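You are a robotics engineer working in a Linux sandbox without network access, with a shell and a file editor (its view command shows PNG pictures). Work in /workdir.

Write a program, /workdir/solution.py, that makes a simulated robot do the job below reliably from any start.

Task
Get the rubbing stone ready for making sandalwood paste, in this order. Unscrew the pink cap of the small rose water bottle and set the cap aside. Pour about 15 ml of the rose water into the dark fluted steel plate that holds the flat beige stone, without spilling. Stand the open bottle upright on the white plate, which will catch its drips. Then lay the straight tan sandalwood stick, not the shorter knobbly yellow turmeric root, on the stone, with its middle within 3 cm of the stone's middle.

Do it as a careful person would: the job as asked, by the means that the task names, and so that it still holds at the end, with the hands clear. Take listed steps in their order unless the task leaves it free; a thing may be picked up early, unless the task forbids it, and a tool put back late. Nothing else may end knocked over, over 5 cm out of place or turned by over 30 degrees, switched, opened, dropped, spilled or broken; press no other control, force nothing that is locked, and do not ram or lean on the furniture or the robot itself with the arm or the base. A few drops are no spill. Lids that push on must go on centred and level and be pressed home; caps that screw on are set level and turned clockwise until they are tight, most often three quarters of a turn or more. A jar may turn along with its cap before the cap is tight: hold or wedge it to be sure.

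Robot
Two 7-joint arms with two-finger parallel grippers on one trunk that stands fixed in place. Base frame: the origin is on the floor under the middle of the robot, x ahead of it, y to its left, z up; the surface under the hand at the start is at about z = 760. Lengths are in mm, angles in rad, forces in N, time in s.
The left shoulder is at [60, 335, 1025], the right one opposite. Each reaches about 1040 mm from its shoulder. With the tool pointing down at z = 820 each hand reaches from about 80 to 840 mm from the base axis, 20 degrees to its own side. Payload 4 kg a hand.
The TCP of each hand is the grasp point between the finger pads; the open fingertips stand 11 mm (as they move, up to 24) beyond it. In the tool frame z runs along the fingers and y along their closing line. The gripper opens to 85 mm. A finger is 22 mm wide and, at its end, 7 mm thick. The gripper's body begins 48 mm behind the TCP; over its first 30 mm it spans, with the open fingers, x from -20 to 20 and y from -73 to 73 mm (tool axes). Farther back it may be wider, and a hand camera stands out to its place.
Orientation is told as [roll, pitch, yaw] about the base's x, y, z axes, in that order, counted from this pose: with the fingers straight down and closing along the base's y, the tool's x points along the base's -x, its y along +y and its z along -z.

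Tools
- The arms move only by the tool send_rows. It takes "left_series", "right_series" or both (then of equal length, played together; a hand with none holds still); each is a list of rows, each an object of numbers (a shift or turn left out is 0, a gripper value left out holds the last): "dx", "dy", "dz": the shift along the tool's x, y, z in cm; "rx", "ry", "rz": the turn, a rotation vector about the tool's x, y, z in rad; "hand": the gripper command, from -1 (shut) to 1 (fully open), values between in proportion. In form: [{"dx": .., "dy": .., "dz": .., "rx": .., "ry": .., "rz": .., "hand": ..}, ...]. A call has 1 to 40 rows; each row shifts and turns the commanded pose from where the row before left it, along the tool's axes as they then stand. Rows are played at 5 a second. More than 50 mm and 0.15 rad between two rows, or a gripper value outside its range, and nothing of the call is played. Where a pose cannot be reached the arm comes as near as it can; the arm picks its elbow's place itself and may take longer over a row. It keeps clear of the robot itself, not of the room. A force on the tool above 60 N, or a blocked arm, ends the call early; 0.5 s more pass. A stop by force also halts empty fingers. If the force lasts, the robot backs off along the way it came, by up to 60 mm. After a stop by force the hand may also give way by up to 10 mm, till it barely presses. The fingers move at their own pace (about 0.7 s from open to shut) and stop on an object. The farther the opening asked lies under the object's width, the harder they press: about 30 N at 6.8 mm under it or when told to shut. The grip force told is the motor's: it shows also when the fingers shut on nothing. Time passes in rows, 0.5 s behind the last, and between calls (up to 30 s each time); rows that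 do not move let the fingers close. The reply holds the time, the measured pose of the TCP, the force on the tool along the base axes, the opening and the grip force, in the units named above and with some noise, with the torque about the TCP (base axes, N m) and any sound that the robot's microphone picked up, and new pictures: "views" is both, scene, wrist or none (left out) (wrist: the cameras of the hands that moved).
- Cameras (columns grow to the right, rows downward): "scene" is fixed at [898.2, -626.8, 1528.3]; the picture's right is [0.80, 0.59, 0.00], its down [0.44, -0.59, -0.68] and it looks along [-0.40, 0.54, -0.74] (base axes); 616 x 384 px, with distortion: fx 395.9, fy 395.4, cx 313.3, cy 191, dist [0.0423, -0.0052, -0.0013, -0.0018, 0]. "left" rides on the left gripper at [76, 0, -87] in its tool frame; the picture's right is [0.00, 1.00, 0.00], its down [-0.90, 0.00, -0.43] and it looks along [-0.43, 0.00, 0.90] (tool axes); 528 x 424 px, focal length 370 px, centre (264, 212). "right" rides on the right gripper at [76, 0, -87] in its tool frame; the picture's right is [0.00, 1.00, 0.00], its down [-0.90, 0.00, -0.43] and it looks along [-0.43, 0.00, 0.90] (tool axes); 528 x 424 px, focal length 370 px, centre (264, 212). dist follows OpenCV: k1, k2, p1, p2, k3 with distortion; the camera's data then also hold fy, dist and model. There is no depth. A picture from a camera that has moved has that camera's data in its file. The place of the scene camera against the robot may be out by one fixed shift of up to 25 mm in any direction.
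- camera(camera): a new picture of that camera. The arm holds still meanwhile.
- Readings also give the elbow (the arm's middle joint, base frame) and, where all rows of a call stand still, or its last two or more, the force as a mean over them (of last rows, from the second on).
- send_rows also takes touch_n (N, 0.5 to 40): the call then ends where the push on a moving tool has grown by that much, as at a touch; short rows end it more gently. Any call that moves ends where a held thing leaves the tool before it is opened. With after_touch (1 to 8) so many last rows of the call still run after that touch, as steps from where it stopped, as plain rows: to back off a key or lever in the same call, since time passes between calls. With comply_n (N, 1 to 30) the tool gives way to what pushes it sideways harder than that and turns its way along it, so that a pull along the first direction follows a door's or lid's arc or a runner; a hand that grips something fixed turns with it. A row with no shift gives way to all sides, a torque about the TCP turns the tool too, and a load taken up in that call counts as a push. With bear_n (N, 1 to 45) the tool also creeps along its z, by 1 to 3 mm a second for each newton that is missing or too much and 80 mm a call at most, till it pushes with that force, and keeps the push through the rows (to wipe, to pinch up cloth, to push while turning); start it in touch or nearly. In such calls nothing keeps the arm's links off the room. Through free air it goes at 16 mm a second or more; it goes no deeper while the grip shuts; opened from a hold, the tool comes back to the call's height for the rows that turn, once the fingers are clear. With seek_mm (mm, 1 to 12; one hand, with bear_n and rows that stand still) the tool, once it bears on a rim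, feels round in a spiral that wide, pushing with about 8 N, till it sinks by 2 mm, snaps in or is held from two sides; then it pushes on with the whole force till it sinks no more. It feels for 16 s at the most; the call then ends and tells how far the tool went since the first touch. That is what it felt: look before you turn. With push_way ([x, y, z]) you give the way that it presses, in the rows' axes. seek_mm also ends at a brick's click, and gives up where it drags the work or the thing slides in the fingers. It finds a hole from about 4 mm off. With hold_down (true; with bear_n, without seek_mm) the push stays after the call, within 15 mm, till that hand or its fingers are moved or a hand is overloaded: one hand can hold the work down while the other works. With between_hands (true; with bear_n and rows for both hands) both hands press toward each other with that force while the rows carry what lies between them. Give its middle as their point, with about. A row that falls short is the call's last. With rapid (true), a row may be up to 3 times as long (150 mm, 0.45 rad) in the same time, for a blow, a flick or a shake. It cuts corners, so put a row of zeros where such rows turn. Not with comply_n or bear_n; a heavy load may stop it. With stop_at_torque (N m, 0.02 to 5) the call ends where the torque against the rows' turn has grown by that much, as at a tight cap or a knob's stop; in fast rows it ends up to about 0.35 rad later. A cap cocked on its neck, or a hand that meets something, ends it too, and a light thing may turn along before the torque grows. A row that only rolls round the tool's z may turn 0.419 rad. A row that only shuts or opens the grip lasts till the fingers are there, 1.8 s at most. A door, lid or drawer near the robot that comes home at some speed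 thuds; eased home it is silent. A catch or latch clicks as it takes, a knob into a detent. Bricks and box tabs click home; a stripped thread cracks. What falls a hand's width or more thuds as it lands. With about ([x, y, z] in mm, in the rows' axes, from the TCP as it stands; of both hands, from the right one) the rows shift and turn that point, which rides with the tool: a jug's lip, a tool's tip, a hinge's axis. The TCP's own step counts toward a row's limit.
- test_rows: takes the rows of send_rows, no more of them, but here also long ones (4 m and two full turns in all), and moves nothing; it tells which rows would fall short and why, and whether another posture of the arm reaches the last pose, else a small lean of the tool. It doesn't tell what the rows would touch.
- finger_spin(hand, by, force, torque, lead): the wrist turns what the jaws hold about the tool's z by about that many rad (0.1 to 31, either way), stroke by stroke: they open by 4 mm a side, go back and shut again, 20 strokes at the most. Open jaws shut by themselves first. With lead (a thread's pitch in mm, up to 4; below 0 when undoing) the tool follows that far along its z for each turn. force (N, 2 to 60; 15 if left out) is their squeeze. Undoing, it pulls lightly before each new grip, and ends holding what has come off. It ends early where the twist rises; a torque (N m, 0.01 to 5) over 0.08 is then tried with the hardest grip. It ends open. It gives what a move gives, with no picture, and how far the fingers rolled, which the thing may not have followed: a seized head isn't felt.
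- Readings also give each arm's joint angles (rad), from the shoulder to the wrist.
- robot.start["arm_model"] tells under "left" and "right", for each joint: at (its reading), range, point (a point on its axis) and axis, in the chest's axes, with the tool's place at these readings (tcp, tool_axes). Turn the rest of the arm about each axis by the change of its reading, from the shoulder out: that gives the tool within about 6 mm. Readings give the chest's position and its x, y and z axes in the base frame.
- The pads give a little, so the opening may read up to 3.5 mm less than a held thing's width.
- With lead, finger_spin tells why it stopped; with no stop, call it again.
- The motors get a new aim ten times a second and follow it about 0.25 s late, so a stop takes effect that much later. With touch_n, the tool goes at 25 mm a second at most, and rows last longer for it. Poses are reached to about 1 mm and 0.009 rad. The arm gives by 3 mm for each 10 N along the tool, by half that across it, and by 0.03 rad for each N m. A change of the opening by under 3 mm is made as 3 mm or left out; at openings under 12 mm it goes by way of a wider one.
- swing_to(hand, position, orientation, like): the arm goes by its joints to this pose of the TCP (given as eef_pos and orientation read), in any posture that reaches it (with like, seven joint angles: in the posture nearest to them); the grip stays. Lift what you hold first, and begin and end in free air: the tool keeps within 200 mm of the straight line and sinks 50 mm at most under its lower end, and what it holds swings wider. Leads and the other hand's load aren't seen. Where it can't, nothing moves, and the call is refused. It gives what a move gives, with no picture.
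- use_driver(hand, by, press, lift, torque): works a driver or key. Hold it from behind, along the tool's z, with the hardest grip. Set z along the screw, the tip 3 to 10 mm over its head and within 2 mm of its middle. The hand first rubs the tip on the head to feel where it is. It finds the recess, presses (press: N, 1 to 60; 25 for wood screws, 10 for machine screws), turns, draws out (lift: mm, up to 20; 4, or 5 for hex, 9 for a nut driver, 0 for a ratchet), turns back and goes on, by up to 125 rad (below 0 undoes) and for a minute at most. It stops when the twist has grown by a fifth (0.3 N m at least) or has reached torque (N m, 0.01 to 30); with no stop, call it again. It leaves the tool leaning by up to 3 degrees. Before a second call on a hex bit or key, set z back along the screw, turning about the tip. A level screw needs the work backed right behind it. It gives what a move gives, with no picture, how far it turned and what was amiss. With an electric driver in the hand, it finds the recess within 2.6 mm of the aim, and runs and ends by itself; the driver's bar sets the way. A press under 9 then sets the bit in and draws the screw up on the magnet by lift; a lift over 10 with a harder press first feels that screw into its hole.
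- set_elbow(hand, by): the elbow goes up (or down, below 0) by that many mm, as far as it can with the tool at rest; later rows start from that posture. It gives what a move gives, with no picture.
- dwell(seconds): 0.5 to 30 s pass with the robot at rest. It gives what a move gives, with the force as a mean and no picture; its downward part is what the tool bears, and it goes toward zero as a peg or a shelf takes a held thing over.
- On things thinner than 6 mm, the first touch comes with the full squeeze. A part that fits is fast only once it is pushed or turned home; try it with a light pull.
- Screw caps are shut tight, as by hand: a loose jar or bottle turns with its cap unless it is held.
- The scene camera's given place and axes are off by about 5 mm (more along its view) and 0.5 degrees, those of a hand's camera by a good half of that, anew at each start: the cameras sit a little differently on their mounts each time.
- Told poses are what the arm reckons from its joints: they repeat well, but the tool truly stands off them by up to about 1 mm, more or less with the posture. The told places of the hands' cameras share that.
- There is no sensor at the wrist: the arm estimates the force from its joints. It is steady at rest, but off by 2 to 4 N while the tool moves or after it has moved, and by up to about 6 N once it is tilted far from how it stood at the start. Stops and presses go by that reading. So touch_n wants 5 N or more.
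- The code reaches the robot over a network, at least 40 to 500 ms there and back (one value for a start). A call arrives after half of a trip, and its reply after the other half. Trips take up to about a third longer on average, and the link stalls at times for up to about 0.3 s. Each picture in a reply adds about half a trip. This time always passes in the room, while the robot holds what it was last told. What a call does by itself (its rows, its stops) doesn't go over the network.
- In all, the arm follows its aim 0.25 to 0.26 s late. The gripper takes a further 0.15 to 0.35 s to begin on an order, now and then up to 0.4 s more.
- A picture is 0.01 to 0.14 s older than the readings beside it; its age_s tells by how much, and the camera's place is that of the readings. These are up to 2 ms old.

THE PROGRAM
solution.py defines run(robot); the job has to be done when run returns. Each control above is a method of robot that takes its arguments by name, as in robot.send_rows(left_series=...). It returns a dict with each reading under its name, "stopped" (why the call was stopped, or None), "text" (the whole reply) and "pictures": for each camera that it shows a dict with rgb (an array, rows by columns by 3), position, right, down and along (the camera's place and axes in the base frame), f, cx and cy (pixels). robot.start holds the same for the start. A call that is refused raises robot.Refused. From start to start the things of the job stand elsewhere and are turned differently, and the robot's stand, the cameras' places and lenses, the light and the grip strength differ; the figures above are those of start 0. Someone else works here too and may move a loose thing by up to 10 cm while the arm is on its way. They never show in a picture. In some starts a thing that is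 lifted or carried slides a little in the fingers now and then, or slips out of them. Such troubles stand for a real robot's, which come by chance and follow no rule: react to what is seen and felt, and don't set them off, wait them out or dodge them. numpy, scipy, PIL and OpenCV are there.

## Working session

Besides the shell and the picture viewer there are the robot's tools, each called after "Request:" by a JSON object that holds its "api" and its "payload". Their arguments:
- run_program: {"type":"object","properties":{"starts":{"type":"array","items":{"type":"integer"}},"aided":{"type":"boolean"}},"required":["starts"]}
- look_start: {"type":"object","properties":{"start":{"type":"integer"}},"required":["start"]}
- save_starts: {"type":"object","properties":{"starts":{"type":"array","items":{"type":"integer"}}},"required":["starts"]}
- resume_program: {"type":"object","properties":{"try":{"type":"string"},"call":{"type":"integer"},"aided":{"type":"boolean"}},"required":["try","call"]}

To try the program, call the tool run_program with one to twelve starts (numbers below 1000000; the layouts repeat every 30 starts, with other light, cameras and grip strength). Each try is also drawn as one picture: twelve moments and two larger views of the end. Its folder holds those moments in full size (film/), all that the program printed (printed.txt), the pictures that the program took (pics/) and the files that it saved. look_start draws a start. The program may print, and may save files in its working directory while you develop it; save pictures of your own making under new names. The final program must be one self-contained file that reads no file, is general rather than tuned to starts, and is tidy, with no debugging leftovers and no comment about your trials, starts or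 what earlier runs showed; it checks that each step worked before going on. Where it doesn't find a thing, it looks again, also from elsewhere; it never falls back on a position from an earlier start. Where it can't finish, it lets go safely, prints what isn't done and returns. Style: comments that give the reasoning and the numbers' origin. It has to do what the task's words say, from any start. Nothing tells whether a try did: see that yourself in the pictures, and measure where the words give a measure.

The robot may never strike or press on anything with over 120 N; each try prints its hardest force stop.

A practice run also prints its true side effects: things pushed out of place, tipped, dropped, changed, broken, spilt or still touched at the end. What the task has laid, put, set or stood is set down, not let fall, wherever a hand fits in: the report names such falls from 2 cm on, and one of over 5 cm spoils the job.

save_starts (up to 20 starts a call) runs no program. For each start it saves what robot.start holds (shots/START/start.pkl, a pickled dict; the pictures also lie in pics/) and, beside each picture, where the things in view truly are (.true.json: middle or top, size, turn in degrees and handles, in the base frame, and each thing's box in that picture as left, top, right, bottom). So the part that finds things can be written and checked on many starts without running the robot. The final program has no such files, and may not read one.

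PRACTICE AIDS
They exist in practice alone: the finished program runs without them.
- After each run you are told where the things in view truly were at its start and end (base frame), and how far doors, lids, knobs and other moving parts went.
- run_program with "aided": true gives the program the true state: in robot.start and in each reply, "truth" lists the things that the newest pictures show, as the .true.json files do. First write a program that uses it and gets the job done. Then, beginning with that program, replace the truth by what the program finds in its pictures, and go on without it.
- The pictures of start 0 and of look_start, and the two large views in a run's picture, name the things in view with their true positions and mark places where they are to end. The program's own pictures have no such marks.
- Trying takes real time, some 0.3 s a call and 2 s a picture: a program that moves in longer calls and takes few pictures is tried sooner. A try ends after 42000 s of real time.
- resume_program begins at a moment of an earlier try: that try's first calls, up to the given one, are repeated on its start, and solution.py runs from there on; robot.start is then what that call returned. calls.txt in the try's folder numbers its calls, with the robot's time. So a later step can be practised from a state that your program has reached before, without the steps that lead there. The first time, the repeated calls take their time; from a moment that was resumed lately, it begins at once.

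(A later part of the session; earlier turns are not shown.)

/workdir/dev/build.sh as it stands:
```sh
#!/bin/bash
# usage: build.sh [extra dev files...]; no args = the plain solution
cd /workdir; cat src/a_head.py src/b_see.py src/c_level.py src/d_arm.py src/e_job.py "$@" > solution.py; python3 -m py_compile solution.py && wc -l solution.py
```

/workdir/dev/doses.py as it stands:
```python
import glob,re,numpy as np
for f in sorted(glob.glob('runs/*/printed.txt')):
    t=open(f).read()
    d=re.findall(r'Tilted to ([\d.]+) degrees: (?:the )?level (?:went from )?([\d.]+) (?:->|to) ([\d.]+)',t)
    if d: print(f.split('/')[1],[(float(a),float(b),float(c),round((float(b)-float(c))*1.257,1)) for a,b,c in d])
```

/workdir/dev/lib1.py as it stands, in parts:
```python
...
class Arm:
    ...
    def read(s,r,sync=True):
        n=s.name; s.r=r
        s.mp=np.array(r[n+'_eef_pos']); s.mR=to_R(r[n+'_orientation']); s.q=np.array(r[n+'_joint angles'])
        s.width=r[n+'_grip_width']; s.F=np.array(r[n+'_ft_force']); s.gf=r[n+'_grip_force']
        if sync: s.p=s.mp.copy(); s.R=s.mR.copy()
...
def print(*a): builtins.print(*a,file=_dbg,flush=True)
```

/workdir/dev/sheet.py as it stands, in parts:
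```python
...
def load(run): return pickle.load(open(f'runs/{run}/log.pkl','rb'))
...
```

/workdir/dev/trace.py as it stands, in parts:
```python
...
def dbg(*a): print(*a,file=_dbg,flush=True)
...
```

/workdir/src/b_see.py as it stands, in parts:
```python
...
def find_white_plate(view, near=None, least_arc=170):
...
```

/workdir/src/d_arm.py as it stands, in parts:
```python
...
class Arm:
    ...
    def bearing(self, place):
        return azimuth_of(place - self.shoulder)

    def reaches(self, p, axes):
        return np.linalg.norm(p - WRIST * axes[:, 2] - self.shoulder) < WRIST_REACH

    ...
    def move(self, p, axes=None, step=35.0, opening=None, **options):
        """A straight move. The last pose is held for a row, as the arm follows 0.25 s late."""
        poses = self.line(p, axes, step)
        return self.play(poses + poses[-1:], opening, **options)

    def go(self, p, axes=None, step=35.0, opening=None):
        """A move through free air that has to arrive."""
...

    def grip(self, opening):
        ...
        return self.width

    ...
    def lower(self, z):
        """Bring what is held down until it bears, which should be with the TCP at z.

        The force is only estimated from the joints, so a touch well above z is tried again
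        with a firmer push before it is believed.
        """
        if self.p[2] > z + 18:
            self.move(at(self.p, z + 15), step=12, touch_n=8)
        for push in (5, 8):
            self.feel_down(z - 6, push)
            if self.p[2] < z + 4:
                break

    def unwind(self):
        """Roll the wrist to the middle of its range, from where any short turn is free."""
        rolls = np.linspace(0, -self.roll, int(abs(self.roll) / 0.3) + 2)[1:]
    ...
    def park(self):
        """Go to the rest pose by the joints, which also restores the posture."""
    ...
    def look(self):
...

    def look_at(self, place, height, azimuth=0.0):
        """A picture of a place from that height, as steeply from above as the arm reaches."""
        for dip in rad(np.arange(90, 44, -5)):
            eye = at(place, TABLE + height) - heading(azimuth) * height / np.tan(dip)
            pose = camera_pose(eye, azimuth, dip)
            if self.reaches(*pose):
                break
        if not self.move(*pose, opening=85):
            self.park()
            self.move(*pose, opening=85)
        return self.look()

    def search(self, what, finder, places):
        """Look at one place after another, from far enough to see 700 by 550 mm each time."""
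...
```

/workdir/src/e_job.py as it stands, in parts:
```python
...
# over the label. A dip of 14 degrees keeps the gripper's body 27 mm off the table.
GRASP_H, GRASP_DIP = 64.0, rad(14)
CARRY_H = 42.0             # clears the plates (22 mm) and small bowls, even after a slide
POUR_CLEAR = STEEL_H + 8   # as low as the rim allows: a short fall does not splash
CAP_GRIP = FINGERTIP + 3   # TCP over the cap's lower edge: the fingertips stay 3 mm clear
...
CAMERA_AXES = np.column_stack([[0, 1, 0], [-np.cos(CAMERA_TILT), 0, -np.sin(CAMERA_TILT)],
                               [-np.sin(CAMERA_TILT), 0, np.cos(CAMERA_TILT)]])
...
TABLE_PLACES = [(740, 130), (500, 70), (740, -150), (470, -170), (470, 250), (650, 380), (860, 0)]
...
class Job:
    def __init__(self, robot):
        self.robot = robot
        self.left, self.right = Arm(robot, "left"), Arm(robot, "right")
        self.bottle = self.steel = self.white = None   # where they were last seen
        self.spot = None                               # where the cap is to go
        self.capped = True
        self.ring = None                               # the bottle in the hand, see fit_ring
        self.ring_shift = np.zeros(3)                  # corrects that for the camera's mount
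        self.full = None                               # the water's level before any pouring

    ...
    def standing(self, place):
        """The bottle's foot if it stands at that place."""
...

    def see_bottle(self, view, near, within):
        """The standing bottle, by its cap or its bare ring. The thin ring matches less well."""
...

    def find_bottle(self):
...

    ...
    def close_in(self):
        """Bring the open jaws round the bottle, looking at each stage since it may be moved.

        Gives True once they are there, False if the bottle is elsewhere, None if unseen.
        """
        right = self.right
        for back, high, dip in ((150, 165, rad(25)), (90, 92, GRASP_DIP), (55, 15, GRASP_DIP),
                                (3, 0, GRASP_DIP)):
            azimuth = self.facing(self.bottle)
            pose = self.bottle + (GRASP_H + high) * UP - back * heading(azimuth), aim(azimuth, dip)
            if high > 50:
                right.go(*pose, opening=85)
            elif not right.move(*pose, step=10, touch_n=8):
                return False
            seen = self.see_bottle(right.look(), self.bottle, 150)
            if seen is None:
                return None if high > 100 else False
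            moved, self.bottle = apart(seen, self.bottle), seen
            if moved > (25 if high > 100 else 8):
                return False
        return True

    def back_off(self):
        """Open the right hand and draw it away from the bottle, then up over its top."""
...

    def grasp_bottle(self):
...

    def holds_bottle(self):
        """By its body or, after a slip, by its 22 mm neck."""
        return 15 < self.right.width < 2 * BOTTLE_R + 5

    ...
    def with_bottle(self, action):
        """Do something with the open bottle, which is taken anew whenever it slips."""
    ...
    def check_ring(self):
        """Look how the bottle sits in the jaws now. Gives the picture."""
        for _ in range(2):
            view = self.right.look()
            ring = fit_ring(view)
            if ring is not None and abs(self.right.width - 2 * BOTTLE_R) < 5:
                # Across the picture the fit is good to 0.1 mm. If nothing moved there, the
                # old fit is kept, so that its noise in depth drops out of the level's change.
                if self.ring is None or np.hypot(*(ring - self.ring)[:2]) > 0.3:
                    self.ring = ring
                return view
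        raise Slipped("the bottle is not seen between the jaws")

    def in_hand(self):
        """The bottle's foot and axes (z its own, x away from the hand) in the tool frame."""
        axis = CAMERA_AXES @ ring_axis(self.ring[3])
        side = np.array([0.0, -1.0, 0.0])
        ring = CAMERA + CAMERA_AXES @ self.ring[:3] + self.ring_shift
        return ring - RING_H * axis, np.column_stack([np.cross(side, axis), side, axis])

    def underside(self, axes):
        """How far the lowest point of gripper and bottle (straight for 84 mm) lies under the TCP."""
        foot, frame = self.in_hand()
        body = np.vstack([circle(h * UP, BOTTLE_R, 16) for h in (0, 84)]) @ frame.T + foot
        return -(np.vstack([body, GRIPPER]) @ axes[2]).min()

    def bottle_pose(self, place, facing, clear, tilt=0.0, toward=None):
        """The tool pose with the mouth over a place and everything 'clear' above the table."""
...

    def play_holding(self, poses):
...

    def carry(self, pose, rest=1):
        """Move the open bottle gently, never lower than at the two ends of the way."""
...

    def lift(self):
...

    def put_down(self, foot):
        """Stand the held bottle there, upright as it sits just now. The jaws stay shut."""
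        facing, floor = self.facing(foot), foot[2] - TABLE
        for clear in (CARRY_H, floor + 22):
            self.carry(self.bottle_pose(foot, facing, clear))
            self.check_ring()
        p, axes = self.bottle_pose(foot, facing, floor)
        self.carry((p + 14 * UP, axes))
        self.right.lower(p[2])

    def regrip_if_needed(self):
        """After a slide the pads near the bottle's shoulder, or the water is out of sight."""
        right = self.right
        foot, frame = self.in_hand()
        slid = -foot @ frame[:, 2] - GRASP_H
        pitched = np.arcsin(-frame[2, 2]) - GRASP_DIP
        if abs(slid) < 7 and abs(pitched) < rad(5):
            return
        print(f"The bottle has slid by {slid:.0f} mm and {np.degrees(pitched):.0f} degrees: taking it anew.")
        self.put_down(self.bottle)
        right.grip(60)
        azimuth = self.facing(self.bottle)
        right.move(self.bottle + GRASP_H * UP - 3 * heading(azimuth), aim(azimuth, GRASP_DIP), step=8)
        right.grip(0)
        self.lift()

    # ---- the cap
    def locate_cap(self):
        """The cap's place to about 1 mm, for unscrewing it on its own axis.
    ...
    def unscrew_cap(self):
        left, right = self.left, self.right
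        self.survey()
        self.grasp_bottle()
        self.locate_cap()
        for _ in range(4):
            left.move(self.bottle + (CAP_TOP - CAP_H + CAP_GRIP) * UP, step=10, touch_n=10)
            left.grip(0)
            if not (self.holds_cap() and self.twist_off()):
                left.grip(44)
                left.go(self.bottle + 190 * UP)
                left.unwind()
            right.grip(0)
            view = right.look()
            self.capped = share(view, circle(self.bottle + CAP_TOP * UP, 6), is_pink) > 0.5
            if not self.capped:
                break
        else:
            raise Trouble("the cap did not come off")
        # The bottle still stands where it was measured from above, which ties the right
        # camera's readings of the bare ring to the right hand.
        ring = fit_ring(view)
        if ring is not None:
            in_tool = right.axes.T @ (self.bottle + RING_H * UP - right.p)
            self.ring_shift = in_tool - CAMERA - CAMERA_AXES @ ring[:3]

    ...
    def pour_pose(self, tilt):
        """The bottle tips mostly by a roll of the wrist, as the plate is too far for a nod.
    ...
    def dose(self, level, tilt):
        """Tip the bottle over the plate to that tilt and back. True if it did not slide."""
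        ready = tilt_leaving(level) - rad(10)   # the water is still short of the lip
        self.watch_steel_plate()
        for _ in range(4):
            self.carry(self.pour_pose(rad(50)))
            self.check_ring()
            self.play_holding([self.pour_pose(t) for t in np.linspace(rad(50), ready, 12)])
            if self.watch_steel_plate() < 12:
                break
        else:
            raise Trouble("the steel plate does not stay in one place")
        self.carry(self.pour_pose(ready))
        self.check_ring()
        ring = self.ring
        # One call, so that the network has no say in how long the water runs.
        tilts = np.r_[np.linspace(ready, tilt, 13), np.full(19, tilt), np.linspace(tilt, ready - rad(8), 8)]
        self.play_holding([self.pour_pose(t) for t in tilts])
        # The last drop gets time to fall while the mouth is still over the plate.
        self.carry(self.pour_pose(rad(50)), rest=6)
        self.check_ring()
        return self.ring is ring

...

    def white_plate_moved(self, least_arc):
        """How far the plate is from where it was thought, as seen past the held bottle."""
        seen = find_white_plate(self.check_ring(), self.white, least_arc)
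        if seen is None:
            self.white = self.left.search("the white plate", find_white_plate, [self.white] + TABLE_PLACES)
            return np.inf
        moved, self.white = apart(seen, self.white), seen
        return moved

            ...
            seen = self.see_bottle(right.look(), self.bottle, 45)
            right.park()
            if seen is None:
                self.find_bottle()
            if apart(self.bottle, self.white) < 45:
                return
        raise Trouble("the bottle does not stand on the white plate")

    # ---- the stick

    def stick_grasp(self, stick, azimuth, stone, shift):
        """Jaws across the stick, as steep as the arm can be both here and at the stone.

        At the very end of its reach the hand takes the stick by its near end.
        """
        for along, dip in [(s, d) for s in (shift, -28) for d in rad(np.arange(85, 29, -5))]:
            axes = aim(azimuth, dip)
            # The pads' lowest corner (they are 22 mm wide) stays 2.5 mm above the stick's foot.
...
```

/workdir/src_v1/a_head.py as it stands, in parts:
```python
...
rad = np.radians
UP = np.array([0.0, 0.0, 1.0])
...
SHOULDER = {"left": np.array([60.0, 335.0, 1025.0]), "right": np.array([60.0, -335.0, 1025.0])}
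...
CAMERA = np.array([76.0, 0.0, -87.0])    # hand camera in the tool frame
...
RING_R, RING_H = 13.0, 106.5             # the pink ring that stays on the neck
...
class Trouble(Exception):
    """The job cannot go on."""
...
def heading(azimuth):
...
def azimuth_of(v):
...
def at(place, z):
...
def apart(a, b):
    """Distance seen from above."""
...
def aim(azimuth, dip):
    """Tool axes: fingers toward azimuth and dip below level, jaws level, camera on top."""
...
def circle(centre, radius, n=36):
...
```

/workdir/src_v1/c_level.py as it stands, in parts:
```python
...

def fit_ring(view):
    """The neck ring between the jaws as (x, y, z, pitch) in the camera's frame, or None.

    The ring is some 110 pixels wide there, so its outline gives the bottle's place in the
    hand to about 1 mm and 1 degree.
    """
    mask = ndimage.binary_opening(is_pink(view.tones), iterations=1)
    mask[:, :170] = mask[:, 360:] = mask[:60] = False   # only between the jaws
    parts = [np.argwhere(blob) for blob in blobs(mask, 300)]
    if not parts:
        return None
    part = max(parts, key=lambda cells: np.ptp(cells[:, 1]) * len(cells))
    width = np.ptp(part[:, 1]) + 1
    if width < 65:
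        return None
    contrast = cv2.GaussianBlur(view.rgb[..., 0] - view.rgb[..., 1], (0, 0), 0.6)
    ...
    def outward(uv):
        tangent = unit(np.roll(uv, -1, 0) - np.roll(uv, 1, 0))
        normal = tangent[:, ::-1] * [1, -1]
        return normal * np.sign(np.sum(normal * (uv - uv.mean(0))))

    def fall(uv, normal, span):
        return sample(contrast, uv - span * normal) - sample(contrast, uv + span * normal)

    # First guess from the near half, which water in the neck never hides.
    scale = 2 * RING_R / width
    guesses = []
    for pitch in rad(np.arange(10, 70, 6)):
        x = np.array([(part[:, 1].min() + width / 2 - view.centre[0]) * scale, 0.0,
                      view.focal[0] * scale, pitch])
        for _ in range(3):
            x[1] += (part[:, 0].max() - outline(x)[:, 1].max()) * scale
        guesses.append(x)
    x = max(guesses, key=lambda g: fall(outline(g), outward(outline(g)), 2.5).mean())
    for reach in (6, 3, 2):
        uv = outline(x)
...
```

```bash
cd /workdir; ls runs | tail -12; d=$(ls -d runs/022*38*); grep -v "^          " $d/dbg.txt | cut -c1-220 | sed -n 1,45p; grep -n "find_pink\|fit_ring" $d/dbg.txt | head -16
```

```text
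021_start34
021_start35
021_start36
022_start30
022_start31
022_start37
022_start38
022_start39
022_start42
022_start44
022_start46
022_start47
   9.4 l swing [ 599.5  520.  1059.8] q [-0.7  0.6 -0.7  1.1  0.4  1.4 -0.3] 
  11.2 r unscrew_cap/survey ok [ 440.2 -260.  1119.6] e [ 0.2  0.  -0.4] w 85.1 F [-0.1, 0.1, 0.1] q [-0.2  0.2 -0.5  1.4  0.1  1.5  2.9] 
  14.4 r unscrew_cap/survey ok [ 439.7 -260.  1120.1] e [-0.5  0.   0.5] w 85.1 F [-0.2, 1.3, -0.4] q [ 1.2  0.4  1.4  1.5 -0.4  1.6  0.5] 
  16.5 r unscrew_cap/survey ok [ 438.9 -229.4 1139.1] e [0.1 0.6 0.3] w 85.1 F [-0.2, 1.6, -1.4] q [ 2.   0.4  2.2  1.8 -0.5  1.2  0.3] 
       pic 0 right unscrew_cap/survey
  27.1 r swing [ 420.1 -399.7 1079.7] q [-0.7  0.4  0.4  1.9  2.1 -1.7 -0.7] 
  30.5 l unscrew_cap/survey ok [ 708.3  129.1 1138.3] e [-0.5 -0.9 -0.5] w 85.1 F [-0.5, 0.6, -2.3] q [ 0.1  0.7 -0.7  0.8  0.7  1.4 -0.6] 
       pic 1 left unscrew_cap/survey
  34.0 l swing [ 599.5  520.2 1059.9] q [-0.7  0.6 -0.7  1.1  0.4  1.4 -0.3] 
  37.9 l unscrew_cap/survey/find_bottle ok [ 470.    69.4 1139.3] e [ 1.2 -0.6  0.5] w 85.1 F [-0.3, -0.4, -1.6] q [ 0.   0.3 -0.9  1.5  0.6  1.3 -1. ] 
       pic 2 left unscrew_cap/survey/find_bottle
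  41.6 l swing [ 599.5  520.4 1059.9] q [-0.7  0.6 -0.7  1.1  0.4  1.4 -0.3] 
  43.6 l unscrew_cap/survey/free_spot ok [ 518.8  399.4 1048.7] e [ 0.  -0.6 -0.1] w 85.1 F [-1.4, 0.8, -1.8] q [-1.1  0.2 -1.1  1.8  0.2  0.8 -0. ] 
       pic 3 left unscrew_cap/survey/free_spot
  46.7 l swing [ 599.3  520.3 1060.1] q [-0.7  0.6 -0.7  1.1  0.4  1.4 -0.3] 
  50.1 r unscrew_cap/grasp_bottle/close_in ok [455.5 -34.3 989.3] e [ 0.2 -0.4  0.3] w 85.1 F [-1.2, -1.1, -0.6] q [ 0.   0.4 -0.1  2.3  1.4 -1.  -0.5] 
       pic 4 right unscrew_cap/grasp_bottle/close_in
  52.1 r unscrew_cap/grasp_bottle/close_in ok [472.1  26.1 915.8] e [ 0.7 -0.5 -0.2] w 85.1 F [-0.8, -2.0, -1.0] q [ 0.1  0.8 -0.1  2.2  1.1 -1.2 -0. ] 
       pic 5 right unscrew_cap/grasp_bottle/close_in
  57.0 r unscrew_cap/grasp_bottle/close_in ok [481.1  60.8 839.7] e [-0.4  0.6  0.7] w 85.1 F [-1.8, -1.8, -1.0] q [ 0.2  1.1 -0.1  2.1  1.  -1.3  0.1] 
       pic 6 right unscrew_cap/grasp_bottle/close_in
  60.9 r unscrew_cap/grasp_bottle/close_in ok [499.8 116.8 823.3] e [ 0.4  0.1 -0.7] w 85.1 F [-1.9, -2.4, 0.5] q [ 0.3  1.1 -0.2  2.   0.9 -1.2  0.1] 
       pic 7 right unscrew_cap/grasp_bottle/close_in
  63.7 r unscrew_cap/grasp_bottle ok [499.9 116.7 823.7] e [ 0.1 -0.1  0.4] w 41.2 F [-1.9, -1.4, -0.3] q [ 0.3  1.1 -0.2  2.   0.9 -1.2  0.1] 
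  67.1 l unscrew_cap/locate_cap ok [ 497.7  114.1 1049.8] e [-1.  -0.1 -0.2] w 55.3 F [0.3, -0.8, 0.0] q [-0.   0.6 -0.9  1.3  0.5  1.5 -0.4] 
  68.3 l unscrew_cap/locate_cap ok [ 497.7  114.5 1049.9] e [0.  0.4 0.1] w 55.3 F [-0.1, -0.7, 0.1] q [-0.1  0.6 -0.9  1.3  0.5  1.5 -0.4] 
  72.1 l unscrew_cap/locate_cap ok [499.1 114.7 985.4] e [0.4 0.5 0.4] w 55.3 F [-0.5, 1.1, -0.5] q [-0.2  0.8 -1.3  1.4  0.8  1.5  0.9] 
       pic 8 left unscrew_cap/locate_cap
  76.3 l unscrew_cap/locate_cap ok [498.6 114.4 985.8] e [-0.5 -0.3  0.4] w 55.3 F [-0.1, 0.1, -0.3] q [-0.1  0.6 -0.9  1.4  0.5  1.3 -0.4] 
  80.1 l unscrew_cap/locate_cap ok [498.8 114.3 984.3] e [ 0.1  0.1 -0.7] w 55.3 F [-0.4, 0.7, -0.3] q [ 0.1  0.5 -0.5  1.4  0.3  1.3 -1.8] 
       pic 9 left unscrew_cap/locate_cap
  84.3 l unscrew_cap/locate_cap ok [498.4 105.9 949.1] e [ 0.3 -0.2 -0.9] w 44.5 F [-0.6, -0.5, 0.2] q [-0.   0.7 -0.9  1.5  0.5  1.3 -0.5] 
  87.5 l unscrew_cap NO [499.4 105.9 902.1] e [ 1.3 -0.2  7.1] w 44.5 F [-0.5, 0.1, 0.6] q [-0.   0.7 -0.8  1.6  0.6  1.1 -0.5] ["stopped in row 7 (left hand): the force on the tool changed by as much as was asked (hand 
  89.6 l unscrew_cap ok [499.3 105.  902.6] e [-0.1 -0.9  0.5] w 26.5 F [-1.7, -2.1, 1.2] q [-0.   0.7 -0.8  1.6  0.6  1.1 -0.5] 
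       spin ['fingers rolled: -6.632', 'strokes: 3', 'stopped: it has come off its thread and is still held']
 120.2 l unscrew_cap/twist_off ok [496.3 104.4 961.9] e [-0.1 -0.5  0.6] w 26.5 F [0.3, -0.4, 0.2] q [ 1.1  0.7  1.1  1.5 -0.6  1.3 -3. ] 
 121.2 r unscrew_cap ok [499.9 115.6 824.3] e [ 0.  -1.1  0.6] w 41.2 F [-0.6, -2.1, -1.7] q [ 0.3  1.1 -0.2  2.   0.9 -1.2  0.1] 
       pic 10 right unscrew_cap
 126.4 l set_cap_aside ok [541.4 400.4 821.6] e [-0.6  0.4 -0.4] w 26.5 F [-1.6, 0.9, 0.5] q [ 0.1  0.7  0.4  1.7 -0.4  0.8 -0.5] 
 128.2 l set_cap_aside ok [540.6 400.9 800.7] e [-0.8  0.5  0.7] w 26.5 F [-0.9, -0.1, 0.8] q [ 0.1  0.7  0.4  1.7 -0.4  0.8 -0.5] 
 130.1 l set_cap_aside NO [541.5 400.7 793.4] e [ 0.9 -0.2 14.4] w 26.5 F [-0.8, 0.1, 1.9] q [ 0.1  0.7  0.4  1.7 -0.4  0.8 -0.5] ["stopped in row 5 (left hand): the force on the tool changed by as much as was asked; the
 131.6 l set_cap_aside NO [541.6 400.7 793.4] e [ 0.1  0.  14.4] w 26.5 F [-0.4, -0.1, 1.4] q [ 0.1  0.7  0.4  1.7 -0.4  0.8 -0.5] ["stopped in row 4 (left hand): the force on the tool changed by as much as was asked; th
 133.2 l set_cap_aside ok [541.6 400.7 793.4] e [0. 0. 0.] w 50.4 F [-0.3, -0.2, 1.0] q [ 0.1  0.7  0.4  1.7 -0.4  0.8 -0.5] 
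 134.8 l set_cap_aside ok [541.2 399.4 890.5] e [-0.8 -0.6  0.5] w 50.4 F [-0.7, -0.8, -0.2] q [ 0.1  0.6  0.4  1.6 -0.3  1.  -0.5] 
       pic 11 left set_cap_aside
14:          find_pink -> [501.3 108.8 760. ]
21:          find_pink -> [498.3 112.5 760. ]
24:          find_pink -> [498.  112.7 760. ]
27:          find_pink -> [500.3 119.5 760. ]
30:          find_pink -> [498.7 114.2 760. ]
36:          find_pink -> [497.1 101.4 760. ]
40:          find_pink -> [499.1 110.8 760. ]
48:          fit_ring -> [ 0.6  0.9 66.8 39.2]
56:          find_pink -> [544.1 400.8 760. ]
60:          fit_ring -> [ 0.6  0.9 66.8 39.2]
63:          fit_ring -> [ 0.6  0.9 66.8 39.2]
66:          fit_ring -> [ 0.6  0.9 66.7 39.2]
69:          fit_ring -> [ 0.6  1.  66.8 39.4]
73:          fit_ring -> [ 0.6  1.  66.8 39.3]
76:          fit_ring -> [ 0.6  1.  66.8 39.2]
83:          fit_ring -> [ 0.6  1.  66.5 39.1]
```

```bash
cd /workdir; python dev/doses.py | tail -45
```

```text
013_start0 [(85.0, 51.1, 47.2, 4.9), (86.9, 47.2, 42.2, 6.3), (87.7, 42.2, 38.7, 4.4)]
019_start11 [(85.7, 57.9, 48.7, 11.6), (85.9, 48.7, 46.9, 2.3)]
019_start8 [(88.2, 47.5, 36.9, 13.3), (88.1, 36.9, 36.9, 0.0), (88.4, 36.9, 35.4, 1.9)]
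020_start1 [(87.1, 54.5, 41.4, 16.5)]
020_start11 [(86.3, 57.7, 43.9, 17.3)]
020_start18 [(87.9, 51.1, 39.4, 14.7)]
020_start19 [(88.4, 49.1, 36.8, 15.5)]
021_start10 [(89.6, 44.5, 34.2, 12.9), (89.5, 34.2, 33.4, 1.0)]
021_start13 [(89.6, 44.3, 34.0, 12.9)]
021_start15 [(89.1, 46.4, 35.9, 13.2)]
021_start32 [(85.9, 59.3, 46.3, 16.3)]
021_start33 [(87.1, 54.2, 41.2, 16.3)]
021_start34 [(88.3, 49.5, 36.6, 16.2)]
021_start35 [(87.8, 51.6, 38.7, 16.2)]
021_start36 [(86.0, 58.9, 51.6, 9.2), (86.6, 51.6, 43.4, 10.3)]
022_start30 [(87.3, 52.5, 41.8, 13.4)]
022_start31 [(85.7, 58.1, 46.6, 14.5)]
022_start37 [(89.0, 46.8, 34.7, 15.2)]
022_start38 [(85.0, 60.6, 47.3, 16.7)]
022_start39 [(85.6, 58.3, 47.6, 13.4), (86.0, 47.6, 43.9, 4.7)]
022_start42 [(89.1, 46.4, 35.2, 14.1)]
022_start44 [(89.7, 44.6, 31.8, 16.1)]
022_start46 [(87.3, 52.7, 41.2, 14.5)]
022_start47 [(85.7, 58.0, 45.2, 16.1)]
```

```bash
cd /workdir; cat > dev/depth.py <<'E'
import sys,re,glob,numpy as np
for d in sorted(sum([glob.glob(f'runs/{a}*') for a in sys.argv[1:]],[])):
    t=open(d+'/dbg.txt').read()
    v=lambda s:np.array([float(x) for x in s.split()])
    r=[v(m) for m in re.findall(r'r unscrew_cap/grasp_bottle(?:/close_in)? (?:ok|NO) \[([^\]]*)\]',t)]
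    l=[v(m) for m in re.findall(r'l unscrew_cap/locate_cap ok \[([^\]]*)\]',t)]
    ring=re.search(r'fit_ring -> \[([^\]]*)\]',t)
    h=(r[-1]-r[-4])[:2]; h/=np.linalg.norm(h)
    e=(l[-1]-r[-1])[:2]
    print(d.split('/')[1],'depth %.1f side %.1f'%(e@h,e@[-h[1],h[0]]),ring[1])
E
python dev/depth.py 020 021 022
```

```text
020_start1 depth 9.6 side -1.1  2.5 -4.3 91.6 39.5
020_start11 depth 3.3 side -1.2  1.4 -4.  88.5 40. 
020_start18 depth 8.7 side -0.8 -1.  -3.4 88.4 39.6
020_start19 depth 5.5 side 1.4 -0.  -4.6 86.  40. 
021_start10 depth 4.5 side -1.4  4.2 -4.2 82.9 39.6
021_start13 depth -0.3 side 0.2  2.  -3.1 84.8 39.8
021_start15 depth -0.5 side 2.0 -2.5 -1.9 76.2 39.5
021_start32 depth 8.1 side 1.5 -0.5 -5.6 90.1 39.3
021_start33 depth 4.5 side 1.2  1.7 -3.7 81.7 39.9
021_start34 depth 11.0 side -1.9  2.8 -3.8 89.6 39.6
021_start35 depth 5.8 side -0.0 -0.6 -3.3 86.4 39.4
021_start36 depth 12.5 side 0.2  0.9 -5.4 92.1 39.4
022_start30 depth 9.5 side -0.5  0.1 -5.1 88.7 39.4
022_start31 depth 7.6 side -0.2 -1.2 -3.7 88.3 39.5
022_start37 depth 10.7 side -0.0 -2.6 -6.1 94.6 39.8
022_start38 depth -10.8 side -1.7  0.6  0.9 66.8 39.2
022_start39 depth -1.0 side 0.9 -2.6 -1.7 80.4 40.1
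022_start42 depth 5.9 side -0.6  1.6 -3.5 87.5 39.7
022_start44 depth 9.5 side -0.3  0.5 -4.1 84.5 40.4
022_start46 depth 5.2 side -0.5  3.2 -4.  85.8 39.3
022_start47 depth 6.7 side -1.3  1.7 -3.7 85.2 39.8
```

```bash
cd /workdir; cp -r src src_v2; python - <<'E'
import re
def sub(path, old, new, n=1):
    t=open(path).read()
    assert t.count(old)>=1, (path, old)
    assert n!=1 or t.count(old)==1, (path, old, t.count(old))
    open(path,'w').write(t.replace(old,new))

C='src/c_level.py'
sub(C,'def fit_ring(view):','def fit_ring(view, last=None):')
sub(C,'mask[:, :170] = mask[:, 360:] = mask[:60] = False','mask[:, :150] = mask[:, 380:] = mask[:60] = False')
sub(C,'''    # First guess from the near half, which water in the neck never hides.
    scale = 2 * RING_R / width
    guesses = []
''','''    # Guesses come from the near half, which water in the neck never hides. The last fit
    # is one too, as something pink in the background can merge with the ring's blob.
    scale = 2 * RING_R / width
    guesses = [] if last is None else [last]
''')

D='src/d_arm.py'
sub(D,'''            if self.reaches(*pose):
                break
        if not self.move(*pose, opening=85):''','''            if self.reaches(*pose):
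                break
            azimuth = self.bearing(place)
        if not self.move(*pose, opening=85):''')
sub(D,'''        """Bring what is held down until it bears, which should be with the TCP at z.

        The force is only estimated from the joints, so a touch well above z is tried again
        with a firmer push before it is believed.
        """''','''        """Bring what is held down until it bears. True if that is with the TCP at about z.

        The force is only estimated from the joints, so a touch well above z is tried again
        with a firmer push before it is believed.
        """''')
sub(D,'''            if self.p[2] < z + 4:
                break

    def unwind''','''            if self.p[2] < z + 4:
                break
        return abs(self.p[2] - z) < 4.5

    def unwind''')

E='src/e_job.py'
sub(E,'''GRASP_H, GRASP_DIP = 64.0, rad(14)
''','''GRASP_H, GRASP_DIP = 64.0, rad(14)
GRASP_BACK = 4.0           # TCP short of the bottle's axis, which keeps the camera off the cap
''')
sub(E,'''        self.ring_shift = np.zeros(3)                  # corrects that for the camera's mount
''','')
sub(E,'''                                (3, 0, GRASP_DIP)):''','''                                (GRASP_BACK, 0, GRASP_DIP)):''')
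sub(E,'''    def holds_bottle(self):''','''    def reseat(self):
        """Take the standing bottle at the proper height and depth, without moving it."""
        right = self.right
        azimuth = azimuth_of(right.axes[:, 2])
        deeper = (self.bottle - right.p) @ heading(azimuth) - GRASP_BACK
        p = at(right.p + deeper * heading(azimuth), self.bottle[2] + GRASP_H)
        axes = aim(azimuth, GRASP_DIP)
        if np.linalg.norm(p - right.p) > 4 or axes[:, 2] @ right.axes[:, 2] < np.cos(rad(3)):
            right.grip(60)
            right.move(p, axes, step=8)
            right.grip(0)

    def holds_bottle(self):''')
sub(E,'ring = fit_ring(view)\n            if ring is not None and abs','ring = fit_ring(view, self.ring)\n            if ring is not None and abs')
sub(E,'ring = CAMERA + CAMERA_AXES @ self.ring[:3] + self.ring_shift','ring = CAMERA + self.right.camera_shift + CAMERA_AXES @ self.ring[:3]')
sub(E,'''        """Stand the held bottle there, upright as it sits just now. The jaws stay shut."""''',
'''        """Stand the held bottle there, the jaws staying shut. True if it bore where it should."""''')
sub(E,'''        self.right.lower(p[2])
''','''        return self.right.lower(p[2])
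''')
sub(E,'''        right = self.right
        foot, frame = self.in_hand()
        slid =''','''        foot, frame = self.in_hand()
        slid =''')
sub(E,'''        right.grip(60)
        azimuth = self.facing(self.bottle)
        right.move(self.bottle + GRASP_H * UP - 3 * heading(azimuth), aim(azimuth, GRASP_DIP), step=8)
        right.grip(0)
        self.lift()
''','''        self.reseat()
        self.lift()
''')
sub(E,'''        self.locate_cap()
        for _ in range(4):''','''        self.locate_cap()
        self.reseat()   # the right camera alone can be 10 mm out in depth
        for _ in range(4):''')
sub(E,'''        # The bottle still stands where it was measured from above, which ties the right
        # camera's readings of the bare ring to the right hand.''','''        # The bottle still stands where it was measured from above, so the bare ring now
        # shows how far the right camera is off its told mount.''')
sub(E,'self.ring_shift = in_tool','right.camera_shift = in_tool')

sub(E,'''        # One call, so that the network has no say in how long the water runs.
        tilts = np.r_[np.linspace(ready, tilt, 13), np.full(19, tilt), np.linspace(tilt, ready - rad(8), 8)]
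        self.play_holding([self.pour_pose(t) for t in tilts])
''','''        # Half a degree is 2 ml, and the arm arrives no better. So it stops just short, and
        # takes the last small step from the pose that it then reads.
        for tilts in (np.linspace(ready, tilt - rad(0.8), 13), np.full(18, tilt),
                      np.linspace(tilt, ready - rad(8), 8)):
            self.play_holding([self.pour_pose(t) for t in tilts])
''')

t=open(E).read()
a=t.index('    def white_plate_moved(self, least_arc):'); b=t.index('    # ---- the stick\n')
t=t[:a]+'''    def white_plate_moved(self, view):
        """How far the plate is from where it was thought. Bottle and jaws hide much of it."""
        seen = find_white_plate(view, self.white, 100)
        if seen is None:
            seen = self.left.search("the white plate", find_white_plate, [self.white] + TABLE_PLACES)
        moved, self.white = apart(seen, self.white), seen
        return moved

    def bring_to_white_plate(self):
        """The plate is seen from just short of it, then felt: its rim is 13 mm over its floor."""
        self.left.park()
        for _ in range(5):
            self.regrip_if_needed()
            facing = self.facing(self.white)
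            self.carry(self.bottle_pose(self.white - 110 * heading(facing), facing, CARRY_H + 30, rad(15)))
            if self.white_plate_moved(self.check_ring()) > 40:
                continue
            foot = self.standing(self.white)
            if self.put_down(foot):
                self.bottle = foot
                return
            self.lift()
        raise Trouble("the bottle could not be brought onto the white plate")

    def stand_bottle(self):
        """Done once the bottle is seen upright within 45 mm of the plate's middle, on its flat."""
        right = self.right
        for _ in range(3):
            self.with_bottle(self.bring_to_white_plate)
            self.back_off()
            facing = self.facing(self.bottle)
            right.go(self.bottle + 230 * UP - 120 * heading(facing), aim(facing, rad(25)))
            view = right.look()
            right.park()
            self.white_plate_moved(view)
            if self.see_bottle(view, self.bottle, 45) is None:
                self.find_bottle()
            if apart(self.bottle, self.white) < 45:
                return
        raise Trouble("the bottle does not stand on the white plate")

'''+t[b:]
open(E,'w').write(t)
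E
cat >> dev/trace.py <<'E'
_ph=Job.play_holding
def _h(self,poses):
    try: _ph(self,poses)
    finally:
        if 'dose' in _who2():
            fr=self.in_hand()[1]
            dbg('       TILT want %.2f got %.2f n %d'%(np.degrees(np.arccos((poses[-1][1]@fr)[2,2])),np.degrees(np.arccos((self.right.axes@fr)[2,2])),len(poses)))
def _who2():
    return [f.name for f in traceback.extract_stack()]
_h.__name__='play_holding'
Job.play_holding=_h
E
dev/build.sh dev/trace.py
```

```text
1252 solution.py
```

```bash
cd /workdir; cat > dev/cover.py <<'E'
import sys; sys.path.insert(0,'.')
import numpy as np, cv2, glob, json
exec(''.join(open(f'src/{f}.py').read() for f in ('a_head','b_see','c_level','d_arm','e_job')))
class A(Arm):
    def __init__(s,n): s.name=n; s.shoulder=SHOULDER[n]
    def move(s,p,axes,**k): s.p,s.axes=p,axes; return True
    def look(s): return s.p,s.axes
img=np.full((1100,1300,3),255,np.uint8)
def px(p): return (int(650-p[1]),int(1100-p[0]))
cols=[(255,0,0),(0,160,0),(0,0,255),(200,0,200),(0,160,200),(120,120,0),(0,0,0)]
a=A('left')
for pl,c in zip(TABLE_PLACES,cols):
    p,ax=a.look_at(np.array(pl,float),490)
    eye=p+ax@CAMERA; C=ax@CAMERA_AXES
    print(pl,p.round(),np.degrees(azimuth_of(C[:,0])+np.pi/2).round(),np.degrees(np.arcsin(-C[2,2])).round())
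    pts=[]
    for u,v in((0,0),(528,0),(528,424),(0,424)):
        r=C@np.array([(u-264)/370,(v-212)/370,1]); pts.append(px(eye+r*(760-eye[2])/r[2]))
    cv2.polylines(img,[np.array(pts)],True,c,2); cv2.circle(img,px(pl),6,c,-1)
for f in glob.glob('shots/*/pics/*scene.true.json')+glob.glob('shots/*/*scene.true.json'):
    d=json.load(open(f))
    d=d if isinstance(d,list) else d.get('things',d)
    for t in d:
        n=t.get('name','')
        m=t.get('middle') or t.get('top')
        for k,c in(('sandal',(0,120,220)),('steel',(60,60,60)),('rose',(200,100,255)),('white',(200,200,0))):
            if k in n and m: cv2.drawMarker(img,px(m),c,cv2.MARKER_TILTED_CROSS,14,2)
cv2.imwrite('view/cover.png',cv2.resize(img,None,fx=.6,fy=.6,interpolation=cv2.INTER_AREA))
E
python dev/cover.py
```

```text
(740, 130) [ 709.  130. 1139.] 0.0 90.0
(500, 70) [ 469.   70. 1139.] 0.0 90.0Traceback (most recent call last):
  File "/workdir/dev/cover.py", line 13, in <module>
    p,ax=a.look_at(np.array(pl,float),490)
         ~~~~~~~~~^^^^^^^^^^^^^^^^^^^^^^^^
  File "<string>", line 555, in look_at
  File "<string>", line 456, in bearing
ValueError: operands could not be broadcast together with shapes (2,) (3,) 
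```

View /workdir/view/cover.png

```text
The path /workdir/view/cover.png does not exist. Please provide a valid path.
```

```bash
cd /workdir; sed -i 's/return azimuth_of(place - self.shoulder)/return azimuth_of(place[:2] - self.shoulder[:2])/' src/d_arm.py; python dev/cover.py
```

```text
(740, 130) [ 709.  130. 1139.] 0.0 90.0
(500, 70) [ 469.   70. 1139.] 0.0 90.0
(740, -150) [ 660.  -93. 1135.] -35.0 80.0
(470, -170) [ 439. -170. 1139.] 0.0 90.0
(470, 250) [ 439.  250. 1139.] 0.0 90.0
(650, 380) [ 619.  380. 1139.] 0.0 90.0
(860, 0) [ 770.   38. 1135.] -23.0 80.0
```

View /workdir/view/cover.png

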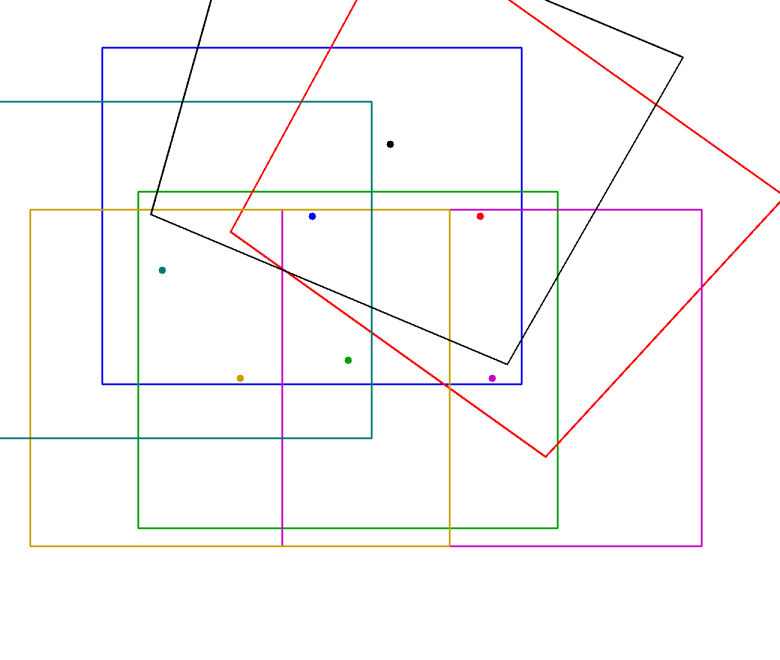

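```bash
cd /workdir; dev/build.sh dev/trace.py
```

```text
1252 solution.py
```

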